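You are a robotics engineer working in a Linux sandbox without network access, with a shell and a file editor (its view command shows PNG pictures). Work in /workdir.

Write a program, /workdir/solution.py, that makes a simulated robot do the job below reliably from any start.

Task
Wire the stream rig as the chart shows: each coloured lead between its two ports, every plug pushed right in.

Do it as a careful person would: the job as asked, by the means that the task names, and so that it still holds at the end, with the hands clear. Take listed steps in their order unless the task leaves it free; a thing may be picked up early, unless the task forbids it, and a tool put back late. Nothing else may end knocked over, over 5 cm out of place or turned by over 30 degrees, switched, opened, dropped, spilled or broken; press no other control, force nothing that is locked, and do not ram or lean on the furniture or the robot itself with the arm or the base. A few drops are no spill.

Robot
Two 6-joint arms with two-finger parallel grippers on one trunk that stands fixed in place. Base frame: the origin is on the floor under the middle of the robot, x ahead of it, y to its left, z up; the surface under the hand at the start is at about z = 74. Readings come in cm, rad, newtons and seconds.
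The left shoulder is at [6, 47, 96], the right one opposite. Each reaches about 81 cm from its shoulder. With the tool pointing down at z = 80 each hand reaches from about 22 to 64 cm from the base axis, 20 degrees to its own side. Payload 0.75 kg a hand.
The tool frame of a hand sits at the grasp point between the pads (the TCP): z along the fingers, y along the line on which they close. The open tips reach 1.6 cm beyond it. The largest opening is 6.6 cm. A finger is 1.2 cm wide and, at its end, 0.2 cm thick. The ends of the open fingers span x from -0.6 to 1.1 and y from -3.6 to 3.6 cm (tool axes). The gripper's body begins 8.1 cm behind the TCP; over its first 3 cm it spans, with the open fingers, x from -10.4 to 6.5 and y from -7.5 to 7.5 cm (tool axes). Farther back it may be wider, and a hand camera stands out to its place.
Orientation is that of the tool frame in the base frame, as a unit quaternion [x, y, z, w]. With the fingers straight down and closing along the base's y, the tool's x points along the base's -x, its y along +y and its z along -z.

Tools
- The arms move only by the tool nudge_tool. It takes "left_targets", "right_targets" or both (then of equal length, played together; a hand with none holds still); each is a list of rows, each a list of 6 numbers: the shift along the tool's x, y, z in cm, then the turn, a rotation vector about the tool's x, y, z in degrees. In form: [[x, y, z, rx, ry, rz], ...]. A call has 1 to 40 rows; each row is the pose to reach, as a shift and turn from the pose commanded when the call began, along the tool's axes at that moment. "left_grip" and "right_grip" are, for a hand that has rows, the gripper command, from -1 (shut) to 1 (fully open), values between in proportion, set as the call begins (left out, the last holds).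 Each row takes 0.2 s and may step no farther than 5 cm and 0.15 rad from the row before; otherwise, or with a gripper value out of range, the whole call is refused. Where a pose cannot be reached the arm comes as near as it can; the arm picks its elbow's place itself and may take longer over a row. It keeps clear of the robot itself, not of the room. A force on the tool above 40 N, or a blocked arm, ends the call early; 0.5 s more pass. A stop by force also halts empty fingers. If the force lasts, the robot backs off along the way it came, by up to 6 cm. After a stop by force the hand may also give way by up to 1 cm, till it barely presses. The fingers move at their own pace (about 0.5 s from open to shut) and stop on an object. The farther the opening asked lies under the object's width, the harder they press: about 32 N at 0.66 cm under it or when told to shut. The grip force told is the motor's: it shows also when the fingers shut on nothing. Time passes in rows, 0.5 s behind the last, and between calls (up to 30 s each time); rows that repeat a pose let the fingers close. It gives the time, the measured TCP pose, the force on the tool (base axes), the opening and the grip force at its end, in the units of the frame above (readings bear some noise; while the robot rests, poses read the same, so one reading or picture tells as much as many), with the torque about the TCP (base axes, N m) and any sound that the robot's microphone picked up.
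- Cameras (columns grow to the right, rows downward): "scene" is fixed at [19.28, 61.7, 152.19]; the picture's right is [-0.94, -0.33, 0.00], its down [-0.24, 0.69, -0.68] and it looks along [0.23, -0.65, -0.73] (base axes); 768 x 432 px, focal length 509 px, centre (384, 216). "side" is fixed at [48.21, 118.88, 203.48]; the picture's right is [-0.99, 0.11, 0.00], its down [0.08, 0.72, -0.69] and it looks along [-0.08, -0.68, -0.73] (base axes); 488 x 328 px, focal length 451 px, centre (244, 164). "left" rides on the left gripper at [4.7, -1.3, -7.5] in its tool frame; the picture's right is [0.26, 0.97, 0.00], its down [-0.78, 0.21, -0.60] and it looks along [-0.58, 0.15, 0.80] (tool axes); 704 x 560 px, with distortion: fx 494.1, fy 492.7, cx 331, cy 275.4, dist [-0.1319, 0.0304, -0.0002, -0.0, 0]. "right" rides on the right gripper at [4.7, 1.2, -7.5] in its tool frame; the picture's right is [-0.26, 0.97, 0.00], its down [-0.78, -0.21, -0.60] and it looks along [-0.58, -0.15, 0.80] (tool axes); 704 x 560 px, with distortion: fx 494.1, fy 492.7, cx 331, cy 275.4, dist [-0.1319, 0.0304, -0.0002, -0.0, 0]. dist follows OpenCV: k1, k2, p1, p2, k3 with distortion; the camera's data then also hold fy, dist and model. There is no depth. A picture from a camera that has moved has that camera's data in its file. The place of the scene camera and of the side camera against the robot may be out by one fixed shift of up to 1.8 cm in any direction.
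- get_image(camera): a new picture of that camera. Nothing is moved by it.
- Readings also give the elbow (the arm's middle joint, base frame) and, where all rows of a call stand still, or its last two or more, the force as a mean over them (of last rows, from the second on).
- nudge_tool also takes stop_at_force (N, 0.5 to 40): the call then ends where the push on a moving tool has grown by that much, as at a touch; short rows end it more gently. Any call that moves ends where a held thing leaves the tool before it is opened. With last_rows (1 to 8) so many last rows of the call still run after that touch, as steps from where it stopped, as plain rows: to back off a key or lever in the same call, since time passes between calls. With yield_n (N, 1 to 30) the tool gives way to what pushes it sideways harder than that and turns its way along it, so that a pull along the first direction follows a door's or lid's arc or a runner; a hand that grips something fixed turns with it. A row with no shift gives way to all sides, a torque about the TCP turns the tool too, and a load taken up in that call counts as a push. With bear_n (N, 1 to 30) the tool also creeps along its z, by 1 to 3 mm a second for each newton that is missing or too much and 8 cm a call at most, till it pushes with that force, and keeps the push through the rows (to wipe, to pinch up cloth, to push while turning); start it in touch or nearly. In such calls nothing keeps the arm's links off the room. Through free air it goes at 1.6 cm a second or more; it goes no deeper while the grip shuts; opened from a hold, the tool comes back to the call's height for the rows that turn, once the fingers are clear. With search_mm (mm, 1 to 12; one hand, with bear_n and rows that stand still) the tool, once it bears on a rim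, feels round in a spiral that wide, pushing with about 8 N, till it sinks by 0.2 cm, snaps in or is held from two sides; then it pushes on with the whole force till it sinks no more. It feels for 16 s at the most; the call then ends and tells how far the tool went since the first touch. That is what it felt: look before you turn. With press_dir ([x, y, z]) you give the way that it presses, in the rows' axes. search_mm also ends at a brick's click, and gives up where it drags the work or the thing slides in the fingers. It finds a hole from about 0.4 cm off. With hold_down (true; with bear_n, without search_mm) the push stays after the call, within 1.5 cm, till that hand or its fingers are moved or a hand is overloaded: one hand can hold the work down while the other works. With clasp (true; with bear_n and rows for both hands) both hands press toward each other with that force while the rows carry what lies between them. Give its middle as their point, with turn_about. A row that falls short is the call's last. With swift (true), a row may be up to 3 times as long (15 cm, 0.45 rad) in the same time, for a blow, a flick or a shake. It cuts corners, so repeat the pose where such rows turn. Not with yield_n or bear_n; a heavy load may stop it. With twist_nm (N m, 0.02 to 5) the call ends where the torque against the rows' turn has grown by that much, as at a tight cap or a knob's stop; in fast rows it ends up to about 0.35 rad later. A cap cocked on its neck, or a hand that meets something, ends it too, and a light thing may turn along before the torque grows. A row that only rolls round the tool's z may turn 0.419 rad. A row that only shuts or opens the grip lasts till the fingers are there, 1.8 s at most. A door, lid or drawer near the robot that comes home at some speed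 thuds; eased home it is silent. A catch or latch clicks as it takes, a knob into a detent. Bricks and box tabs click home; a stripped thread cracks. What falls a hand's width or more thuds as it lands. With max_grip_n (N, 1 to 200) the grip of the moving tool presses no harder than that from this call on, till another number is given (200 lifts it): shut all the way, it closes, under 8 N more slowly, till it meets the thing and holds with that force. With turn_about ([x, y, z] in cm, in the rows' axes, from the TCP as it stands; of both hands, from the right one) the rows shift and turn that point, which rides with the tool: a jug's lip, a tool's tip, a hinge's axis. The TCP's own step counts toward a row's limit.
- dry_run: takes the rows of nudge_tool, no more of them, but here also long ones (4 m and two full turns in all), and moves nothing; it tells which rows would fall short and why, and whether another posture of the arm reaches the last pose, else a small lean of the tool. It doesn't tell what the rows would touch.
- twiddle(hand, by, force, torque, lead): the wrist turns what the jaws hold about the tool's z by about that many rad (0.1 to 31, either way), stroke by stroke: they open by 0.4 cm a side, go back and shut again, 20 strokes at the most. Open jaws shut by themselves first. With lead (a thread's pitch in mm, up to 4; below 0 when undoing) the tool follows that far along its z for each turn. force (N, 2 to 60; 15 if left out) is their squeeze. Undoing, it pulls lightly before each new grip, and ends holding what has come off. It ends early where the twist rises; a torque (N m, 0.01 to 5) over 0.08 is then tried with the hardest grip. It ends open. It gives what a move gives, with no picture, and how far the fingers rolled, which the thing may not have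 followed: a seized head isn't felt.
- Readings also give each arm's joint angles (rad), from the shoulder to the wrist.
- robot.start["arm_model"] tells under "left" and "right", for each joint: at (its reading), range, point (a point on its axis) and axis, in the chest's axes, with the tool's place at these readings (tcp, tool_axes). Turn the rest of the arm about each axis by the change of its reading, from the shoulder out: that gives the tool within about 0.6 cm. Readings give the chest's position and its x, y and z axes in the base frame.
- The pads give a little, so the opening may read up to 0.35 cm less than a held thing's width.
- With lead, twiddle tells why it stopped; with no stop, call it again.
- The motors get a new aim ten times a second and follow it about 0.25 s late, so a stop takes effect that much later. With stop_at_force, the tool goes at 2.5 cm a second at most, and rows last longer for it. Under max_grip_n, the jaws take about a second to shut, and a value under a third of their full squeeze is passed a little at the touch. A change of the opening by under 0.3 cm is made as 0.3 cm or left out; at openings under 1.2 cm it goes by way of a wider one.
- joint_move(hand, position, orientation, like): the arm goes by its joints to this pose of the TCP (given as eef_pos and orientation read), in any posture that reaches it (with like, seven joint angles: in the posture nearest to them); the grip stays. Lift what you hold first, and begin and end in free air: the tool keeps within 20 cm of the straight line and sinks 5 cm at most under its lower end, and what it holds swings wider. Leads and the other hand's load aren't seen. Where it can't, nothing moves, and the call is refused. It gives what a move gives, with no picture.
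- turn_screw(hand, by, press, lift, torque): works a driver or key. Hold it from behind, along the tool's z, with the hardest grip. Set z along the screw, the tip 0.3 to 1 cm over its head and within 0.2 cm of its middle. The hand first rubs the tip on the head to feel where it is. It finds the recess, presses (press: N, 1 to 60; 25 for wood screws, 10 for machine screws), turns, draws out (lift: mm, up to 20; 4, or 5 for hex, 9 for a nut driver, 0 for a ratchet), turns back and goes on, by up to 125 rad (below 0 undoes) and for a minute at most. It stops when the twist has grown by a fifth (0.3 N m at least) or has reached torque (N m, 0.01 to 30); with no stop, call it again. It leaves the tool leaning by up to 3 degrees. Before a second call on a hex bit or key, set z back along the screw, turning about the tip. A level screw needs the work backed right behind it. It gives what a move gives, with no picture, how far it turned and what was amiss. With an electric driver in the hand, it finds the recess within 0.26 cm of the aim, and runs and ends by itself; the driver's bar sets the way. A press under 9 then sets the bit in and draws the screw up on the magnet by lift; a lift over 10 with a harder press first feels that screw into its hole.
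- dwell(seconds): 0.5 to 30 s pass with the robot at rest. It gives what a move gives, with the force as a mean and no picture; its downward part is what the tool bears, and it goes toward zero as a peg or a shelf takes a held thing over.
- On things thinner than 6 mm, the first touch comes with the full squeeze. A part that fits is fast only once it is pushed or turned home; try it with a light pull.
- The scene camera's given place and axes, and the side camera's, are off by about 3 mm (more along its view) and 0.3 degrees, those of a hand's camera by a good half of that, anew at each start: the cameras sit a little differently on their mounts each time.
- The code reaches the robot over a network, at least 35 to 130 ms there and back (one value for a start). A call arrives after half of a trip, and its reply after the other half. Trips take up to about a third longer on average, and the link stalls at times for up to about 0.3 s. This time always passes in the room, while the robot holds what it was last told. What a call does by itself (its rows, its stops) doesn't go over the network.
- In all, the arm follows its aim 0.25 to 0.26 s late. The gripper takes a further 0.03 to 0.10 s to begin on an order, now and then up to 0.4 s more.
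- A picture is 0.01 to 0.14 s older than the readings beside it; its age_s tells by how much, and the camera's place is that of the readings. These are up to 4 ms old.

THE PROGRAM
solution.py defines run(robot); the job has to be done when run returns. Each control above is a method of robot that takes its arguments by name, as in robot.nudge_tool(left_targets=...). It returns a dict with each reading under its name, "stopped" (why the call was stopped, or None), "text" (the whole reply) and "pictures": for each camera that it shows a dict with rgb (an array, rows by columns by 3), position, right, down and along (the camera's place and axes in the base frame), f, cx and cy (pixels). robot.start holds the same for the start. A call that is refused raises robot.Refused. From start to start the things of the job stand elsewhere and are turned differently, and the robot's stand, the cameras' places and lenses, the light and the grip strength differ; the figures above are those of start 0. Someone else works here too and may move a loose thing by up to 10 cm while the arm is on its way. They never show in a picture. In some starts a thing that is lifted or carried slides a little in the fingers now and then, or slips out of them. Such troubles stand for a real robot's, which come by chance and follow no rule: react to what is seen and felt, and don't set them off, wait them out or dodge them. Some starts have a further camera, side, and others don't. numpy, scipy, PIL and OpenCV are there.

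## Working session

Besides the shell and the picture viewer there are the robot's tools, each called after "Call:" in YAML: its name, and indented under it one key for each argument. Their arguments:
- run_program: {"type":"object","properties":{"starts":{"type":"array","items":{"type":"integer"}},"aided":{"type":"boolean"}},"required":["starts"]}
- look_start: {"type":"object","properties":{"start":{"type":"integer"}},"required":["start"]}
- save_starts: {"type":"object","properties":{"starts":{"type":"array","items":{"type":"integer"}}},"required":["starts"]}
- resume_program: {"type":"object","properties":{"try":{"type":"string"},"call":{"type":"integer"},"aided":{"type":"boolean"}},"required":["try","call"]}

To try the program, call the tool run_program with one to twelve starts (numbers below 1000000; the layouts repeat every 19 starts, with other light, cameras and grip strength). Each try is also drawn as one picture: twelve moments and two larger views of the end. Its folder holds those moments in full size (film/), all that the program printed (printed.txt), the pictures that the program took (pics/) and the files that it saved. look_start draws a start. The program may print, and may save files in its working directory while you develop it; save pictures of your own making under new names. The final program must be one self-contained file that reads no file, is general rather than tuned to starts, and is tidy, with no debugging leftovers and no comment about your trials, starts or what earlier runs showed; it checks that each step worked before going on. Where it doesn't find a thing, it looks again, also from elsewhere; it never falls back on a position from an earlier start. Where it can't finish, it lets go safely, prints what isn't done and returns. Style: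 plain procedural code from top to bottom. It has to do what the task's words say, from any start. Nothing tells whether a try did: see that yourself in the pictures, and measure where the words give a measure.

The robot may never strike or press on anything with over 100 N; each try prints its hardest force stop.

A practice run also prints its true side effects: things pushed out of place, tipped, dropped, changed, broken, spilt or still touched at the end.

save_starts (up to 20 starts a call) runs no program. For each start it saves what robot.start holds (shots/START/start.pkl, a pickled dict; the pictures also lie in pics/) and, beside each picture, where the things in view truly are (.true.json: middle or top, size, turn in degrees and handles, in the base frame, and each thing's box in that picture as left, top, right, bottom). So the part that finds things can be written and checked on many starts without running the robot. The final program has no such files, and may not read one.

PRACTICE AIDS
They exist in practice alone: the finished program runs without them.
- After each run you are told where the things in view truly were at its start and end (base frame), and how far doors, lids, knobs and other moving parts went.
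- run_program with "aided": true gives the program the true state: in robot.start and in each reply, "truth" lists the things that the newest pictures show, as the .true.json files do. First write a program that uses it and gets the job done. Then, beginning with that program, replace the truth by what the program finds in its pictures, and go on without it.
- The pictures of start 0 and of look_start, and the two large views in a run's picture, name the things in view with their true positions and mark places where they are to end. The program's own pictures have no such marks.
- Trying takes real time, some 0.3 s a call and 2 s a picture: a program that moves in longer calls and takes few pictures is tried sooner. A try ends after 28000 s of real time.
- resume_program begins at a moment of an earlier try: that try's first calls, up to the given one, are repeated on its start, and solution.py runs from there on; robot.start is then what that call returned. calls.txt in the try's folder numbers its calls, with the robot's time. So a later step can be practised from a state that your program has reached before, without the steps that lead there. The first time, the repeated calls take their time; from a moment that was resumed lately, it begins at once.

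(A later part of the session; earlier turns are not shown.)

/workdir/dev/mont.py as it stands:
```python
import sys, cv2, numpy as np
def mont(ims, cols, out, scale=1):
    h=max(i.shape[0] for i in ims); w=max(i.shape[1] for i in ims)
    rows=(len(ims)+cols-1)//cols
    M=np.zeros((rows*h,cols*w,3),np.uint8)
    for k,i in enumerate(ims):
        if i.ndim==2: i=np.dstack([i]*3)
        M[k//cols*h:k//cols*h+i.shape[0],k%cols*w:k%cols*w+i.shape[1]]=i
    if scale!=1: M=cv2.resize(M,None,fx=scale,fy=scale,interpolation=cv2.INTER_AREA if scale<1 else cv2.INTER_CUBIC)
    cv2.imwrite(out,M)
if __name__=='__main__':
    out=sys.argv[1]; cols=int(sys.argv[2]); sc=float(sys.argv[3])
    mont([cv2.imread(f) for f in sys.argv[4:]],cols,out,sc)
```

```bash
cd /workdir; cat src/3_plug.py
```

```text
HUES = {"red": 3, "orange": 25, "yellow": 48, "green": 133, "blue": 220, "purple": 271, "black": None}
PLUGS = {"LAN": dict(long=2.58, wide=1.51, tall=1.41, edge=0.2, tip=1.15),
         "USB": dict(long=2.97, wide=1.68, tall=1.12, edge=0.17, tip=0.92),
         "VIDEO": dict(long=2.97, wide=2.08, tall=1.2, edge=0.19, tip=0.92),
         "JACK": dict(long=3.18, wide=1.5, tall=1.5, edge=0.1, tip=3.0)}
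BOOT = 0.9


def ring(x, radius):
    return [(x, radius * np.cos(a), radius * np.sin(a)) for a in np.arange(32) * np.pi / 16]


def plug_parts(kind):
    """Point clouds of the body, the boot and the cable's start; the origin is the body's front and x runs along the tip."""
    size = PLUGS[kind]
    edge, back = size["edge"], -size["long"]
    ends = (-edge, back + edge)
    if kind == "JACK":
        core = np.vstack([ring(x, size["wide"] / 2 - edge) for x in ends])
    else:
        core = np.array([(x, y * (size["wide"] / 2 - edge), z * (size["tall"] / 2 - edge)) for x in ends for y in (-1, 1) for z in (-1, 1)])
    ball = np.vstack([ring(np.sin(a), np.cos(a)) for a in np.linspace(-np.pi / 2, np.pi / 2, 9) * 0.999])
    end = back - BOOT
    return (core[(core @ ball.T).argmax(0)] + edge * ball, np.vstack([ring(back, 0.41), ring(end, 0.28)]),
            np.vstack([ring(end + 0.1, 0.28), ring(end - 0.6, 0.4)]))


PARTS = {kind: plug_parts(kind) for kind in PLUGS}


def balance(view, blank):
    """Takes the view's hue, saturation and value against the colour of a blank surface, given as a mask."""
    blank = blank & view["free"] & (np.ptp(view["rgb"], axis=2) < 0.3 * view["grey"])
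    white = np.median(view["rgb"][blank], 0) if blank.sum() > 2000 else np.full(3, 115.0)
    view["hsv"] = cv2.cvtColor(np.float32(cv2.GaussianBlur(np.maximum(view["rgb"], 0), (0, 0), 0.8) / white), cv2.COLOR_RGB2HSV)


def colour_map(view, colour):
    """How much of each pixel a thing of this colour covers, from 0 to 1."""
    if "hsv" not in view:
        x, y, _ = np.moveaxis(plane_points(view["camera"], 2, 0.0), 2, 0)
        balance(view, (x < -0.5) & (x > -20) & (abs(y) < 43))
    hue, saturation, value = np.moveaxis(view["hsv"], 2, 0)
    if colour == "black":
        amount = np.log(0.68 / np.clip(value, 0.27, 0.68)) * (saturation < 0.4)
        solid, floor = (value < 0.45) & (saturation < 0.3), 0.6
    else:
        off = abs((hue - HUES[colour] + 180) % 360 - 180) / (11 if HUES[colour] < 60 else 22)
        amount = saturation * value * np.clip(2.5 - 1.5 * off, 0, 1)
        solid, floor = (off < 1) & (saturation > 0.4) & (value > 0.2), 0.15
    near = np.ones((7, 7), np.uint8)
    return amount / np.maximum(cv2.dilate(amount, near), floor) * cv2.dilate(np.uint8(solid), near)


def sample(picture, pixels, outside=0):
    pixels = np.float32(pixels).reshape(-1, pixels.shape[-2], 2)
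    return cv2.remap(np.float32(picture), pixels, None, cv2.INTER_LINEAR, borderValue=outside)


def outline(parts, eye):
    """Points along the outline of body and boot, as an eye at this pose in the plug's frame sees it, with their normals."""
    hulls = []
    for cloud in parts:
        pixels = np.float32(project(eye, cloud))
        order = cv2.convexHull(pixels, returnPoints=False)[:, 0]
        hulls.append((cloud[np.r_[order, order[0]]], pixels[np.r_[order, order[0]]]))
    points, normals = [], []
    for (cloud, pixels), count in zip(hulls, (90, 36)):
        way = np.r_[0, np.cumsum(np.linalg.norm(np.diff(pixels, axis=0), axis=1))]
        stations = (np.arange(count) + 0.5) / count * way[-1]
        along = np.diff(pixels, axis=0)[np.searchsorted(way, stations) - 1]
        normal = along[:, ::-1] * [1, -1] / np.linalg.norm(along, axis=1)[:, None]
        spots = np.transpose([np.interp(stations, way, column) for column in cloud.T])
        probes = project(eye, spots) + 2.5 * normal
        clear = [all(cv2.pointPolygonTest(other, tuple(probe), True) < -1 for _, other in hulls) for probe in probes]
        points.append(spots[clear])
        normals.append(normal[clear])
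    return np.vstack(points), np.vstack(normals)


def find_edges(view, cover, pixels, normals, reach):
    """How far out along each normal the colour ends, how sharply, and whether the fingers leave that place in sight."""
    steps = np.arange(-reach - 3, reach + 4)
    lines = pixels[:, None] + normals[:, None] * steps[:, None]
    profile, free = sample(cover, lines), sample(view["clear"], lines) > 0.99
    windows = np.lib.stride_tricks.sliding_window_view
    drops = windows(profile, 7, 1) @ np.array([1, 1, 1, 0, -1, -1, -1]) / 3 * windows(free, 7, 1).all(2)
    best = (drops * (1 - 0.3 * abs(steps[3:-3]) / reach))[:, 1:-1].argmax(1) + 1
    a, b, c = (drops[np.arange(len(best)), best + k] for k in (-1, 0, 1))
    fine = np.clip((a - c) / np.minimum(2 * (a - 2 * b + c), -1e-6), -0.5, 0.5)
    return best - reach + fine, b, free[:, reach:reach + 7].all(1)


def fit_plug(view, cover, kind, guess, spread, pose=None, reaches=(14, 8, 5, 4)):
    """Lays the plug's outline on the coloured patch; gives the pose, the share of the outline that matched and the doubt."""
    stiffness, pose = np.linalg.inv(spread), guess if pose is None else pose
    for reach in reaches:
        points, normals = outline(PARTS[kind], inverse(pose) @ view["camera"])
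        pixels = project(view["camera"], apply(pose, points))
        offsets, sharpness, seen = find_edges(view, cover, pixels, normals, reach)
        edges = pixels + normals * offsets[:, None]
        for tolerance in (reach, reach / 2, reach / 3):
            misses = ((edges - project(view["camera"], apply(pose, points))) * normals).sum(1)
            slopes = np.transpose([((project(view["camera"], apply(shifted(pose, 1e-4 * e), points)) - edges) * normals).sum(1) + misses
                                   for e in np.eye(6)]) / 1e-4
            weights = seen * (sharpness > 0.35) / (1 + (misses / tolerance) ** 2) ** 2 / 2.0 ** 2
            doubt = np.linalg.inv(slopes.T @ (slopes * weights[:, None]) + stiffness)
            pose = shifted(pose, doubt @ (slopes.T @ (weights * misses) - stiffness @ step_between(guess, pose)))
    matched = seen & (sharpness > 0.35) & (abs(misses) < 1.8)
    return {"pose": pose, "match": matched.sum() / max(seen.sum(), 1), "seen": seen.mean(), "doubt": doubt, "misses": misses[matched]}


def lying(kind, x, y, yaw):
    return frame(turn([0, 0, yaw]), [x, y, PLUGS[kind]["tall"] / 2])


def lying_spread(yaw):
    axes = np.kron(np.eye(2), turn([0, 0, yaw]))
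    return axes @ np.diag([1.0, 1.0, 0.1, 0.05, 0.05, 0.3]) ** 2 @ axes.T


def find_plugs(view, colour, kind):
    """All plugs of this colour that lie on the table in this view, the best match first."""
    cover, size = colour_map(view, colour), PLUGS[kind]
    x, y = np.meshgrid(np.arange(-34, 3, 0.2), np.arange(-52, 52, 0.2), indexing="ij")
    pixels = project(view["camera"], np.dstack([x, y, np.full(x.shape, size["tall"] / 2)]))
    top = sample(cv2.blur(cover * view["clear"], (3, 3)), pixels) * (x < 0)
    if cv2.blur(top, (7, 7)).max() < 0.55:
        return []
    u, v = np.meshgrid(*[np.arange(-20, 21) * 0.2] * 2, indexing="ij")
    yaws, scores = np.arange(24) * np.pi / 12, []
    for yaw in yaws:
        along, across = u * np.cos(yaw) + v * np.sin(yaw), abs(v * np.cos(yaw) - u * np.sin(yaw))
        beyond = np.maximum(abs(along) - size["long"] / 2, across - size["wide"] / 2)
        tail = (along < 0) & (along > -size["long"] / 2 - 1.8)
        body, boot, around = beyond < 0, tail & (across < 0.3) & (beyond > 0), (beyond > 0.3) & (beyond < 1) & ~(tail & (across < 0.6))
        scores.append(cv2.filter2D(top, -1, np.float32(0.8 * body / body.sum() + 0.2 * boot / boot.sum() - around / around.sum())))
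    best, found = np.max(scores, 0), []
    for _ in range(6):
        spot = np.unravel_index(best.argmax(), best.shape)
        if best[spot] < 0.55:
            break
        first, fits = yaws[np.argmax([score[spot] for score in scores])], []
        for yaw in (first, first + np.pi):
            guess = lying(kind, x[spot] + size["long"] / 2 * np.cos(yaw), y[spot] + size["long"] / 2 * np.sin(yaw), yaw)
            fits.append(fit_plug(view, cover, kind, guess, lying_spread(yaw)))
        found.append(max(fits, key=lambda fit: fit["match"]) | {"coarse": best[spot], "other": min(fit["match"] for fit in fits)})
        best[np.hypot(x - x[spot], y - y[spot]) < 1.5] = 0
    found.sort(key=lambda fit: -fit["match"])
    middles = [apply(fit["pose"], [-size["long"] / 2, 0, 0]) for fit in found]
    return [fit for k, fit in enumerate(found) if all(np.linalg.norm(middles[k] - other) > 1.3 for other in middles[:k])]
```

```bash
cd /workdir; cat src/4_job.py; cat src/debug_tail.py; cat dev/rl.py
```

```text
CHART_SCALE = 0.531
CARRY_Z = 6.6
PUSH = {"LAN": 20, "USB": 20, "VIDEO": 20, "JACK": 20}


def read_chart(views):
    """The colour of the lead at each port, from the row of plug marks on the chart; None if it can't be made out."""
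    z, y = np.meshgrid(np.arange(14, 40, 0.1), np.arange(-40, 40, 0.1), indexing="ij")
    wall = np.dstack([np.full(z.shape, WALL_X), y, z])
    totals, counts = np.zeros((len(HUES), *z.shape)), np.zeros(z.shape)
    for view in views:
        _, across, up = np.moveaxis(plane_points(view["camera"], 0, WALL_X), 2, 0)
        balance(view, (abs(across) < 18) & (up > 12) & (up < 26))
        pixels = project(view["camera"], wall)
        seen = sample(view["free"], pixels) > 0.99
        totals += [sample(colour_map(view, colour), pixels) * seen for colour in HUES]
        counts += seen
    covers = np.array([cv2.blur(total / np.maximum(counts, 1), (5, 15)) for total in totals])
    ink, unseen = covers.max(0), cv2.blur(np.float32(counts == 0), (5, 15))
    marks = np.int32(np.round([10 * CHART_SCALE * port["y"] for port in PORTS]))
    gaps = (marks[1:] + marks[:-1]) // 2
    score = np.mean([np.roll(ink, -k, 1) for k in marks], 0) - np.mean([np.roll(ink + unseen, -k, 1) for k in gaps], 0)
    row, column = np.unravel_index(score[:, 200:-200].argmax(), score[:, 200:-200].shape)
    found = covers[:, row, column + 200 + marks]
    wiring = [list(HUES)[k] for k in found.argmax(0)]
    pairs = [[port["kind"] for port, lead in zip(PORTS, wiring) if lead == colour] for colour in set(wiring)]
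    clear = (found.max(0) - np.sort(found, 0)[-2]).min() > 0.3
    return wiring if clear and all(len(kinds) == 2 and kinds[0] == kinds[1] for kinds in pairs) else None


def first_reachable(job, hand, poses):
    return next((pose for pose in poses if np.isfinite(strain(job, hand, pose, 6.6))), None)


def view_from(job, hand, x, y, z, tilt):
    """A picture from about this place, or from the nearest one that the hand can reach."""
    pose = first_reachable(job, hand, (frame(attitude(np.radians(tilt + more), -0.25 * SIDE[hand]), [x, y + SIDE[hand] * aside, z])
                                       for aside in range(0, 40, 3) for more in (0, 10, -10)))
    if pose is None:
        raise Amiss(f"the {hand} hand can't get to its lookout")
    take_turn(job, hand)
    travel(job, hand, pose, 6.6)
    return look(job, hand)


def find_bearings(job):
    """Finds the rig, learns each arm's errors and reads the chart; gives the pictures of the table that were taken."""
    for hand in HANDS:
        study(job, hand, job.robot.start["pictures"][hand])
    tables, walls = [], []
    for attempt in range(3):
        for hand in HANDS:
            side = SIDE[hand]
            views = [view_from(job, hand, x - 2 * attempt, side * (y + 3 * attempt), z, tilt)
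                     for x, y, z, tilt in ((-18, 12, 29, 0), (-15, 5, 14, 35), (-18, 30, 29, 0))]
            tables += views[::2]
            walls.append(view_from(job, hand, -15 + 2 * attempt, side * (8 + 3 * attempt), 36 - 3 * attempt, 52))
        job.wiring = read_chart(walls) or read_chart(walls[-2:])
        if job.wiring and all(sum(sighting[0] == hand for sighting in job.sightings) >= 3 for hand in HANDS):
            return tables
    raise Amiss("the rig or its chart can't be made out")


def open_ports(job, colour):
    return [k for k, lead in enumerate(job.wiring) if lead == colour and k not in job.done]


def kind_of(job, colour):
    return PORTS[job.wiring.index(colour)]["kind"]


def seat(port, out=0.0):
    return frame(position=[-out, PORTS[port]["y"], PORT_Z])


def middle(plug):
    return apply(plug["pose"], [-PLUGS[plug["kind"]]["long"] / 2, 0, 0])


def in_sight(view, points):
    ahead = (points - view["camera"][:3, 3]) @ view["camera"][:3, 2] > 1
    return ahead & (sample(view["free"], project(view["camera"], points))[0] > 0.99)


def note_plugs(job, view):
    """Brings the list of loose plugs up to date with what this picture shows."""
    hidden = np.zeros(SIZE[::-1], np.uint8)
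    for port in job.done:
        corners = project(view["camera"], apply(seat(port), np.vstack(PARTS[PORTS[port]["kind"]][:2]) * [1, 1.2, 1.2]))
        cv2.fillPoly(hidden, [cv2.convexHull(np.int32(np.clip(corners, -5000, 5000)))], 1)
    view["clear"] = view["clear"] & (hidden == 0)
    for colour in sorted(set(job.wiring)):
        kind, wanted = kind_of(job, colour), len(open_ports(job, colour))
        seen = [fit | {"colour": colour, "kind": kind, "view": id(view)} for fit in (find_plugs(view, colour, kind) if wanted else [])
                if fit["match"] > 0.7 and fit["seen"] > 0.6]
        kept = [plug for plug in job.loose if plug["colour"] == colour
                and not in_sight(view, apply(plug["pose"], np.array([[0.3, 0, 0], [-4, 0, 0], [-1.5, 1, 0], [-1.5, -1, 0]]))).all()
                and all(np.linalg.norm(middle(plug) - middle(other)) > 2 for other in seen)]
        job.loose = [plug for plug in job.loose if plug["colour"] != colour] + (seen + kept)[:wanted]


def missing(job):
    return [colour for colour in sorted(set(job.wiring))
            if sum(plug["colour"] == colour for plug in job.loose) < len(open_ports(job, colour))]


def survey(job, colours):
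    """Looks over the table, from other places each time, till the plugs of these colours are all found."""
    job.surveys += 1
    near = np.mean([job.last_seen.get(colour, 0) for colour in colours])
    x, aside = ((-18, 0), (-24, 4), (-13, -4))[job.surveys % 3]
    for y in sorted(np.array([30, 11, -11, -30]) + aside, key=lambda y: abs(y - near)):
        note_plugs(job, view_from(job, "left" if y + rig_pose(job)[1, 3] > 0 else "right", x, y, 27, 0))
        if not set(colours) & set(missing(job)):
            break


def hold(kind, tilt, back=0.0, lift=0.2):
    """The hand's pose in the plug's frame: the pads on the body's sides, their lowest corner a little above its underside."""
    sine, cosine, size = np.sin(tilt), np.cos(tilt), PLUGS[kind]
    z = lift - size["tall"] / 2 + 1.6 * cosine + 0.76 * sine
    depth = (z - 0.25 * sine - 0.1) / cosine
    return frame(attitude(tilt), [0.25 * cosine - depth * sine - size["long"] / 2 - 0.2 - back, 0, z])


def upright(plug):
    """The plug's pose without its roll, and no lower than the table."""
    yaw, pitch, _ = Rotation.from_matrix(plug["pose"][:3, :3]).as_euler("ZYX")
    position = plug["pose"][:3, 3] + [0, 0, max(0, PLUGS[plug["kind"]]["tall"] / 2 - middle(plug)[2])]
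    return frame(Rotation.from_euler("ZY", [yaw, pitch]).as_matrix(), position)


def lookout(grasp):
    return raised(grasp @ frame(position=[1.0, 0, -7.0]), 7.5)


def choose_grip(job, plug, target):
    """The cheapest hand and tilt with which the plug can be both taken and brought to the target pose."""
    kind, best = plug["kind"], (np.inf, None, None)
    wide = PLUGS[kind]["wide"]
    for hand in HANDS:
        for tilt in np.radians([15, 10, 20, 25, 30, 35, 40]):
            grasp, end = upright(plug) @ hold(kind, tilt), target @ hold(kind, tilt)
            cost = 3 * abs(tilt - np.radians(17))
            for pose, opening in ((end, wide), (grasp, wide + 1.4), (lookout(grasp), 6.6), (raised(grasp, CARRY_Z + 1), wide),
                                  (raised(end, CARRY_Z + 1) @ frame(position=[2, 0, 0]), wide)):
                cost += strain(job, hand, pose, opening) if cost < best[0] else 0
            if cost < best[0]:
                best = (cost, hand, tilt)
    return best


def port_for(job, plug):
    ports = open_ports(job, plug["colour"])
    mates = [other for other in job.loose if other["colour"] == plug["colour"] and other is not plug]
    if len(ports) == 2 and mates:
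        return ports[int(middle(mates[0])[1] > middle(plug)[1])]
    return min(ports, key=lambda port: abs(PORTS[port]["y"] - middle(plug)[1]))


def urgency(job, plug):
    """Low for the plug that is best taken next: one that later leads would cover, and that covers no other itself."""
    port, place = port_for(job, plug), middle(plug)
    others = [middle(other) for other in job.loose if other is not plug]
    covered = sum(np.clip(4 - abs(other[1] - PORTS[port]["y"]), 0, 1) * np.clip((other[0] + 11) / 4, 0, 1) for other in others)
    begun = len(open_ports(job, plug["colour"])) == 1
    return 4 * covered - 0.1 * place[0] - 2 * begun + 0.03 * abs(place[1] - job.last_y) + 3 * job.failures[plug["colour"]]


def resting_place(job, plug, port):
    """A free place on the table to which one hand can bring the plug and from which it can be taken to its port."""
    others = np.array([middle(other) for other in job.loose if other is not plug] + [[0, 99, 0]])
    places = [(x, y) for x in (-13, -10, -7) for y in np.arange(-38, 39, 2.0)]

    def cost(place):
        room = np.hypot((others[:, 0] - place[0] + 1.5) / 2, others[:, 1] - place[1]).min()
        return 4 * max(0, 4 - room) + 0.1 * abs(place[1] - PORTS[port]["y"]) + 0.05 * abs(place[1] - middle(plug)[1]) + 0.1 * abs(place[0] + 10)
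    for x, y in sorted(places, key=cost):
        there = plug | {"pose": lying(plug["kind"], x, y, 0)}
        if choose_grip(job, plug, there["pose"])[0] < 6 and choose_grip(job, there, seat(port))[0] < 12:
            return there["pose"]
    raise Amiss(f"the {plug['colour']} plug is out of reach")


def find_again(job, hand, plug, tilt):
    """Goes over the plug and gives it as it is seen from there."""
    take_turn(job, hand)
    for _ in range(3):
        travel(job, hand, lookout(upright(plug) @ hold(plug["kind"], tilt)), 6.6)
        view = look(job, hand)
        note_plugs(job, view)
        seen = [other for other in job.loose if other["colour"] == plug["colour"] and other["view"] == id(view)]
        if not seen:
            break
        before, plug = plug, min(seen, key=lambda other: np.linalg.norm(middle(other) - middle(plug)))
        if np.linalg.norm(middle(plug) - middle(before)) < 2.5:
            return plug
    job.loose = [other for other in job.loose if other is not plug]
    raise Amiss(f"the {plug['colour']} plug is not where it was seen")


def pick_up(job, hand, plug, tilt):
    """Grips the plug by the sides of its body and lifts it; gives its pose in the hand."""
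    kind, wide = plug["kind"], PLUGS[plug["kind"]]["wide"]
    grasp = upright(plug) @ hold(kind, tilt)
    settle(job, hand, raised(grasp, grasp[2, 3] + 2.2), 0.25, opening=wide + 1.4)
    left = settle(job, hand, grasp, 0.15, 3, 1.2)
    job.loose = [other for other in job.loose if other is not plug]
    width = grip(job, hand, 0)
    if left > 0.6 or not -0.3 < width - wide < 0.1:
        grip(job, hand, wide + 1.4)
        raise Amiss(f"the {plug['colour']} plug was not gripped properly")
    held = inverse(tool_pose(job, hand)) @ upright(plug)
    forward_x, forward_z = held[0, 0], held[2, 0]
    held = frame(attitude(np.arctan2(forward_z, -forward_x)).T, held[:3, 3] * [1, 0, 1])
    job.held = (hand, kind, held)
    go(job, hand, raised(tool_pose(job, hand), CARRY_Z + 1), 1.5)
    return held


def see_held(job, hand, colour, kind, held):
    """A picture of the plug in the fingers; gives the hand's pose and the plug's pose in it."""
    if job.reading[f"{hand}_width"] < PLUGS[kind]["wide"] - 0.5:
        job.held = None
        raise Amiss(f"the {colour} plug slipped out")
    view = look(job, hand)
    tool, cover = view["camera"] @ inverse(mount(job, hand)), colour_map(view, colour)
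    axes = np.kron(np.eye(2), (tool @ held)[:3, :3])
    spread = axes @ np.diag([0.5, 0.2, 0.3, 0.015, 0.06, 0.012]) ** 2 @ axes.T
    best = fit_plug(view, cover, kind, tool @ held, spread, reaches=(20, 10, 5, 4))
    if best["match"] < 0.8:
        starts = [tool @ held @ frame(turn([0, pitch, 0]), [x, 0, -1.5 * pitch]) for x in (-0.7, 0, 0.7) for pitch in (-0.25, 0, 0.25)]
        best = max([best] + [fit_plug(view, cover, kind, start, spread, reaches=(20, 10, 5, 4)) for start in starts], key=lambda fit: fit["match"])
    view["fit"] = (kind, best)
    if best["match"] < 0.55:
        raise Amiss(f"the {colour} plug can't be made out in the fingers")
    job.held = (hand, kind, inverse(tool) @ best["pose"])
    return tool, job.held[2]


def push_in(job, hand, colour, port, held):
    """Brings the held plug before its port, lines it up and pushes it home."""
    kind = PORTS[port]["kind"]
    tip = PLUGS[kind]["tip"]
    go(job, hand, raised(seat(port, tip + 2) @ inverse(held), CARRY_Z + 1), 2.0)
    settle(job, hand, seat(port, tip + 1.2) @ inverse(held), 0.3, 2, 1.5)
    for attempt in range(4):
        tool, held = see_held(job, hand, colour, kind, held)
        trim = tool_pose(job, hand) @ inverse(tool)
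        if clearance(seat(port) @ inverse(held), PLUGS[kind]["wide"]) < 0.05:
            raise Amiss(f"the {colour} plug sits too deep in the fingers")
        settle(job, hand, trim @ seat(port, tip + 1.0) @ inverse(held), 0.12, 3)
        go(job, hand, trim @ seat(port, tip + 0.25) @ inverse(held), 0.5)
        way = tool_pose(job, hand)[0, :3]
        nudge(job, hand, [[0.0] * 6] * 3, bear_n=PUSH[kind] + 3 * attempt, search_mm=4 + attempt, press_dir=way.tolist())
        snapped = "heard" in job.reading["text"]
        tool, held = see_held(job, hand, colour, kind, held)
        if snapped or (tool @ held)[0, 3] > -0.12:
            return
        go(job, hand, shifted(tool_pose(job, hand), np.r_[-tip - 1 - (tool @ held)[0, 3], 0, 0, 0, 0, 0]), 1.0)
    raise Amiss(f"the {colour} plug did not go into {PORTS[port]['name']}")


def let_go(job, hand, kind):
    grip(job, hand, PLUGS[kind]["wide"] + 1.1)
    job.held = None
    here = tool_pose(job, hand)
    go(job, hand, frame(here[:3, :3], here[:3, 3] + [-0.5, 0, 3]), 1.5)


def put_down(job, place=None):
    """Lays the held plug on the table, at the given place or else under the hand and clear of the rig."""
    hand, kind, held = job.held
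    if job.reading[f"{hand}_width"] > 0.5:
        now = tool_pose(job, hand) @ held
        if place is None:
            place = lying(kind, min(now[0, 3], -9), now[1, 3], np.arctan2(now[1, 0], now[0, 0]))
        goal = place @ inverse(held)
        go(job, hand, raised(goal, tool_pose(job, hand)[2, 3]), 2.0)
        settle(job, hand, raised(goal, goal[2, 3] + 0.15), 0.3, 2, 1.5)
    let_go(job, hand, kind)


def gap_at(view, colour, port):
    """How far the plug stands out of its port in this picture; None if no plug is seen there."""
    kind, cover = PORTS[port]["kind"], colour_map(view, colour)
    spread = np.diag([0.6, 0.06, 0.04, 0.02, 0.02, 0.02]) ** 2
    fit = max((fit_plug(view, cover, kind, seat(port, out), spread) for out in np.arange(0, PLUGS[kind]["tip"], 0.5)), key=lambda fit: fit["match"])
    view["fit"] = (kind, fit)
    return -fit["pose"][0, 3] if fit["match"] > 0.55 and fit["seen"] > 0.4 else None


def connect(job, plug):
    """Takes one plug to its port, or to where the other hand can take it on."""
    colour, kind, port = plug["colour"], plug["kind"], port_for(job, plug)
    job.last_y = job.last_seen[colour] = middle(plug)[1]
    target = seat(port) if choose_grip(job, plug, seat(port))[0] < 14 else resting_place(job, plug, port)
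    _, hand, tilt = choose_grip(job, plug, target)
    plug = find_again(job, hand, plug, tilt)
    held = pick_up(job, hand, plug, tilt)
    if target[2, 3] < PORT_Z:
        put_down(job, target)
        job.loose.append(plug | {"pose": target})
        return
    push_in(job, hand, colour, port, held)
    let_go(job, hand, kind)
    travel(job, hand, lookout(seat(port) @ hold(kind, tilt)), 6.6)
    view = look(job, hand)
    gap = gap_at(view, colour, port)
    print(colour, PORTS[port]["name"], "gap", gap)
    if gap is None:
        raise Amiss(f"the {colour} plug did not stay in {PORTS[port]['name']}")
    job.done.add(port)
    job.last_y = PORTS[port]["y"]
    note_plugs(job, view)


def recover(job):
    """Lays down what is held and lifts the hands."""
    if job.held:
        try:
            put_down(job)
        except Amiss:
            grip(job, job.held[0], 3.2) if job.held else None
            job.held = None


def run(robot):
    job = SimpleNamespace(robot=robot, reading=robot.start, arms={hand: load_arm(robot.start, hand) for hand in HANDS},
                          lag={hand: np.zeros(6) for hand in HANDS}, errors=np.zeros(28), doubt=np.diag(PRIOR ** 2), sightings=[],
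                          wiring=None, done=set(), loose=[], held=None, failures=dict.fromkeys(HUES, 0), surveys=0,
                          last_seen={}, last_y=0.0)
    for view in find_bearings(job):
        note_plugs(job, view)
    print(job.wiring)
    for _ in range(30):
        if len(job.done) == len(PORTS):
            break
        plug = None
        try:
            if missing(job):
                survey(job, missing(job))
            if job.loose:
                plug = min(job.loose, key=lambda plug: urgency(job, plug))
                connect(job, plug)
        except Amiss as trouble:
            print("AMISS", trouble)
            if plug:
                job.failures[plug["colour"]] += 1
            recover(job)
    for hand in HANDS:
        park(job, hand)
    print("not done:", [port["name"] for k, port in enumerate(PORTS) if k not in job.done])

# ---------------- development wrapper ----------------
import pickle, time, sys, traceback
np.set_printoptions(precision=2, suppress=True, linewidth=200)
_LOG, _TR, _JOB = [], open("trace.txt", "w"), []
def _t(*a): print(*a, file=_TR, flush=True)
def _ypr(p): return np.degrees(Rotation.from_matrix(p[:3, :3]).as_euler("ZYX"))
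def _wrap(name, after=None, before=None):
    f = globals()[name]
    def g(*a, **k):
        if before: before(*a, **k)
        r = f(*a, **k)
        if after: after(r, *a, **k)
        return r
    globals()[name] = g
def _caller():
    n = [f.name for f in traceback.extract_stack() if f.name not in ("g", "_caller", "<lambda>") and not f.name.startswith("_a")]
    return "/".join(n[n.index("_run") + 2:][-3:]) if "_run" in n else ""
def _a_study(v, job, hand, pic):
    if not _JOB: _JOB.append(job)
    ok, jpg = cv2.imencode(".png", pic["rgb"], [cv2.IMWRITE_PNG_COMPRESSION, 1])
    _LOG.append(dict(tag=_caller(), hand=hand, pic={k: x for k, x in pic.items() if k != "rgb"}, png=jpg, camera=v["camera"], tool=v["camera"] @ inverse(mount(job, hand)),
                     width=job.reading[hand + "_width"], done=set(job.done), loose=[(p["colour"], p["pose"]) for p in job.loose], fits=[], errors=job.errors.copy(), clock=job.reading["clock"]))
    v["id"] = len(_LOG) - 1
    d = step_between(v["guess"], v["camera"]) if "guess" in v else np.zeros(6)
    _t(f"   pic {v['id']} {hand[0]} {_LOG[-1]['tag']} marks {v['marks']} {v['sure']}", d[:3])
def _a_nudge(stop, job, hand, rows, opening=None, **k):
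    r = job.reading; T = tool_pose(job, hand); e = Rotation.from_matrix(T[:3, :3] @ DOWN.T).as_euler("ZXY", degrees=True)
    extra = " ".join(l for l in r["text"].split("\n") if not l.startswith(("left", "right", "chest", "clock", "stop")))
    _t(f"      {r['clock']:.1f} {hand[0]} {_caller()}", T[:3, 3], (e * [1, 1, -1]).round(0), "F", np.round(r[hand + "_contact_force"]), "w", r[hand + "_width"], (stop or "")[:110], extra)
def _a_note(r, job, v):
    _LOG[v["id"]]["fits"] += [(p["kind"], p["pose"], p["match"]) for p in job.loose if p.get("view") == id(v) or p.get("view") is v]
    _t("   loose", " ".join(f"{p['colour'][:3]}({middle(p)[0]:.1f},{middle(p)[1]:.1f},{_ypr(p['pose'])[0]:.0f};{p['match']:.2f})" for p in job.loose))
def _a_fit(fit, v, cover, kind, *a, **k):
    v.setdefault("all", []).append((kind, fit))
def _best(v):
    kind, fit = max(v["all"], key=lambda f: f[1]["match"]); _LOG[v["id"]]["fits"].append((kind, fit["pose"], fit["match"]))
    return f"at {fit['pose'][:3, 3]} ypr {_ypr(fit['pose']).round(1)} match {fit['match']:.2f} seen {fit['seen']:.2f}"
_V = []
_wrap("study", lambda v, *a: (_V.__setitem__(slice(None), [v]), _a_study(v, *a))); _wrap("nudge", _a_nudge); _wrap("note_plugs", _a_note); _wrap("fit_plug", _a_fit)
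_wrap("see_held", lambda r, job, hand, colour, kind, held: _t("   held", _best(_V[0]), "shift", (inverse(held) @ r[1])[:3, 3], _ypr(inverse(held) @ r[1]).round(1)))
_wrap("gap_at", lambda r, v, c, p: _t("   gap", c, p, r, _best(v)))
_wrap("connect", before=lambda job, plug: _t(f"== {job.reading['clock']:.0f}s connect", plug["colour"], middle(plug), _ypr(plug["pose"]).round(0), "port", port_for(job, plug), PORTS[port_for(job, plug)]["y"]))
_init = Amiss.__init__
def _amiss(self, *a): _t("!! AMISS", *a); _init(self, *a)
Amiss.__init__ = _amiss
_main = run
def _run(robot):
    t = time.time()
    try: _main(robot)
    finally:
        pickle.dump(_LOG, open("log.pkl", "wb")); print(f"real {time.time() - t:.0f}s pics {len(_LOG)}")
        if _JOB: _t("rig", rig_pose(_JOB[0])[:3, 3], _JOB[0].errors[3], _JOB[0].errors)
run = _run
import sys,pickle,glob; sys.path.insert(0,'/workdir/dev')
from sol import *
from mont import mont
np.set_printoptions(precision=2,suppress=True,linewidth=200)
def rundir(tag): return sorted(glob.glob('/workdir/runs/*'+tag))[-1]
def load(tag): return pickle.load(open(rundir(tag)+'/log.pkl','rb'))
def view_of(e):
    pic=dict(e['pic'],rgb=cv2.imdecode(e['png'],1)); v=develop(pic,e['hand'],e['width']); v['camera']=e['camera']; return v
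def bgr(v): return np.uint8(255*np.clip(v['rgb'][...,::-1]/255,0,1)**.7).copy()
def draw(v,kind,pose,im,col=(0,255,255)):
    pts,n=outline(PARTS[kind],inverse(pose)@v['camera'])
    for p in project(v['camera'],apply(pose,pts)): cv2.circle(im,tuple(np.int32(np.clip(p,-999,1999)*16)),14,col,-1,cv2.LINE_AA,4)
    return im
def ypr(p): return np.degrees(Rotation.from_matrix(p[:3,:3]).as_euler('ZYX'))
if __name__=='__main__':
    L=load(sys.argv[1]); cols=int(sys.argv[2]); sc=float(sys.argv[3]); crop=sys.argv[4]; ims=[]
    for k in sys.argv[5:]:
        e=L[int(k)]; v=view_of(e); im=bgr(v)
        for kind,pose,m in e['fits']: draw(v,kind,pose,im)
        if crop!='-':
            a,b,c,d=map(int,crop.split(',')); im=im[b:d,a:c].copy()
        cv2.putText(im,k+' '+e['tag'].replace('/look/study','').split('/')[-1],(3,int(16/sc)),0,.5/sc,(0,255,255),max(1,int(1/sc+.4))); ims.append(im)
    mont(ims,cols,'/workdir/view/a.png',sc)
```

Call:
run_program:
  starts: [17]

```text
start 17: the program crashed; ended at 437 s after 263 calls; force stops 3, the hardest at 40 N; side effects: rig purple lead a is still touched; picture: runs/012_start17/film.png
truly, at the start (base frame, cm): blue lead middle [41.1, 33.5, 74.3]; blue plug middle [48.9, 40.8, 74.7], turned -61.0 degrees; blue plug middle [51.4, 36.2, 74.7], turned -61.0 degrees; red lead middle [31.7, 26.9, 74.3]; red plug middle [42.1, 27.0, 74.5], turned -102.0 degrees; red plug middle [40.9, 22.0, 74.5], turned -104.0 degrees; black lead middle [33.8, 12.7, 74.3]; black plug middle [43.2, 16.6, 74.6], turned -83.0 degrees; black plug middle [43.9, 11.4, 74.6], turned -83.0 degrees; purple lead middle [39.0, 4.3, 74.3]; purple plug middle [48.9, 7.3, 74.5], turned -87.0 degrees; purple plug middle [49.2, 2.1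, 74.5], turned -87.0 degrees; yellow lead middle [38.2, -13.8, 74.3]; yellow plug middle [45.5, -6.4, 74.7], turned -59.0 degrees; yellow plug middle [48.2, -10.8, 74.7], turned -59.0 degrees; orange lead middle [39.1, -24.6, 74.3]
truly, at the end (base frame, cm): blue lead middle [43.8, 26.7, 76.2]; blue plug middle [52.6, 37.2, 77.9], turned -90.0 degrees; blue plug middle [52.6, 16.4, 78.0], turned -90.0 degrees; red lead middle [32.7, 27.0, 74.3]; red plug middle [42.3, 27.5, 74.5], turned -102.0 degrees; red plug middle [42.8, 25.5, 74.5], turned -87.0 degrees; black lead middle [42.6, 31.4, 76.5]; black plug middle [48.1, 29.0, 75.6], turned -109.0 degrees; black plug middle [52.1, 26.9, 77.9], turned -91.0 degrees; purple lead middle [41.3, -0.7, 75.1]; purple plug middle [51.7, -2.8, 77.8], turned -90.0 degrees; purple plug middle [49.6, 1.3, 74.5], turned -63.0 degrees; yellow lead middle [33.9, -2.6, 74.4]; yellow plug middle [43.5, 4.0, 74.7], turned -64.0 degrees; yellow plug middle [43.8, -7.3, 74.7], turned -100.0 degrees; orange lead middle [35.3, -27.1, 74.8]
['blue', 'black', 'black', 'red', 'blue', 'yellow', 'yellow', 'red', 'purple', 'purple', 'green', 'orange', 'green', 'orange']
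AMISS the orange plug sits too deep in the fingers
black CAPTURE VIDEO gap -0.0332068476989595
AMISS stopped in row 1 (left hand): the force on the tool passed its limit at 40 N (the readings are from after the stop); the commanded pose is now the measured one
AMISS the black plug was not gripped properly
blue ROUTER LAN 1 gap -0.02873245099075671
blue CONSOLE LAN gap -0.011052212797383448
AMISS the black plug can't be made out in the fingers
real 479s pics 63
Traceback (most recent call last):
  File "solution.py", line 1055, in _run
    try: _main(robot)
         ~~~~~^^^^^^^
  File "solution.py", line 997, in run
    connect(job, plug)
    ~~~~~~~^^^^^^^^^^^
  File "solution.py", line 1017, in g
    r = f(*a, **k)
  File "solution.py", line 957, in connect
    push_in(job, hand, colour, port, held)
    ~~~~~~~^^^^^^^^^^^^^^^^^^^^^^^^^^^^^^^
  File "solution.py", line 907, in push_in
    nudge(job, hand, [[0.0] * 6] * 3, bear_n=PUSH[kind] + 3 * attempt, search_mm=4 + attempt, press_dir=way.tolist())
    ~~~~~^^^^^^^^^^^^^^^^^^^^^^^^^^^^^^^^^^^^^^^^^^^^^^^^^^^^^^^^^^^^^^^^^^^^^^^^^^^^^^^^^^^^^^^^^^^^^^^^^^^^^^^^^^^^
  File "solution.py", line 1018, in g
    if after: after(r, *a, **k)
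              ~~~~~^^^^^^^^^^^^
  File "solution.py", line 1033, in _a_nudge
    r = job.reading; T = tool_pose(job, hand); e = Rotation.from_matrix(T[:3, :3] @ DOWN.T).as_euler("ZXY", degrees=True)
                         ~~~~~~~~~^^^^^^^^^^^
  File "solution.py", line 322, in tool_pose
    return inverse(rig_pose(job)) @ forward(job.arms[hand], angles_of(job, hand) + job.errors[part(hand)][:6])[0]
                                                            ~~~~~~~~~~~~~~~~~~~~~^~~~~~~~~~~~~~~~~~~~~~~~~~~~
TypeError: unsupported operand type(s) for +: 'NoneType' and 'float'
```

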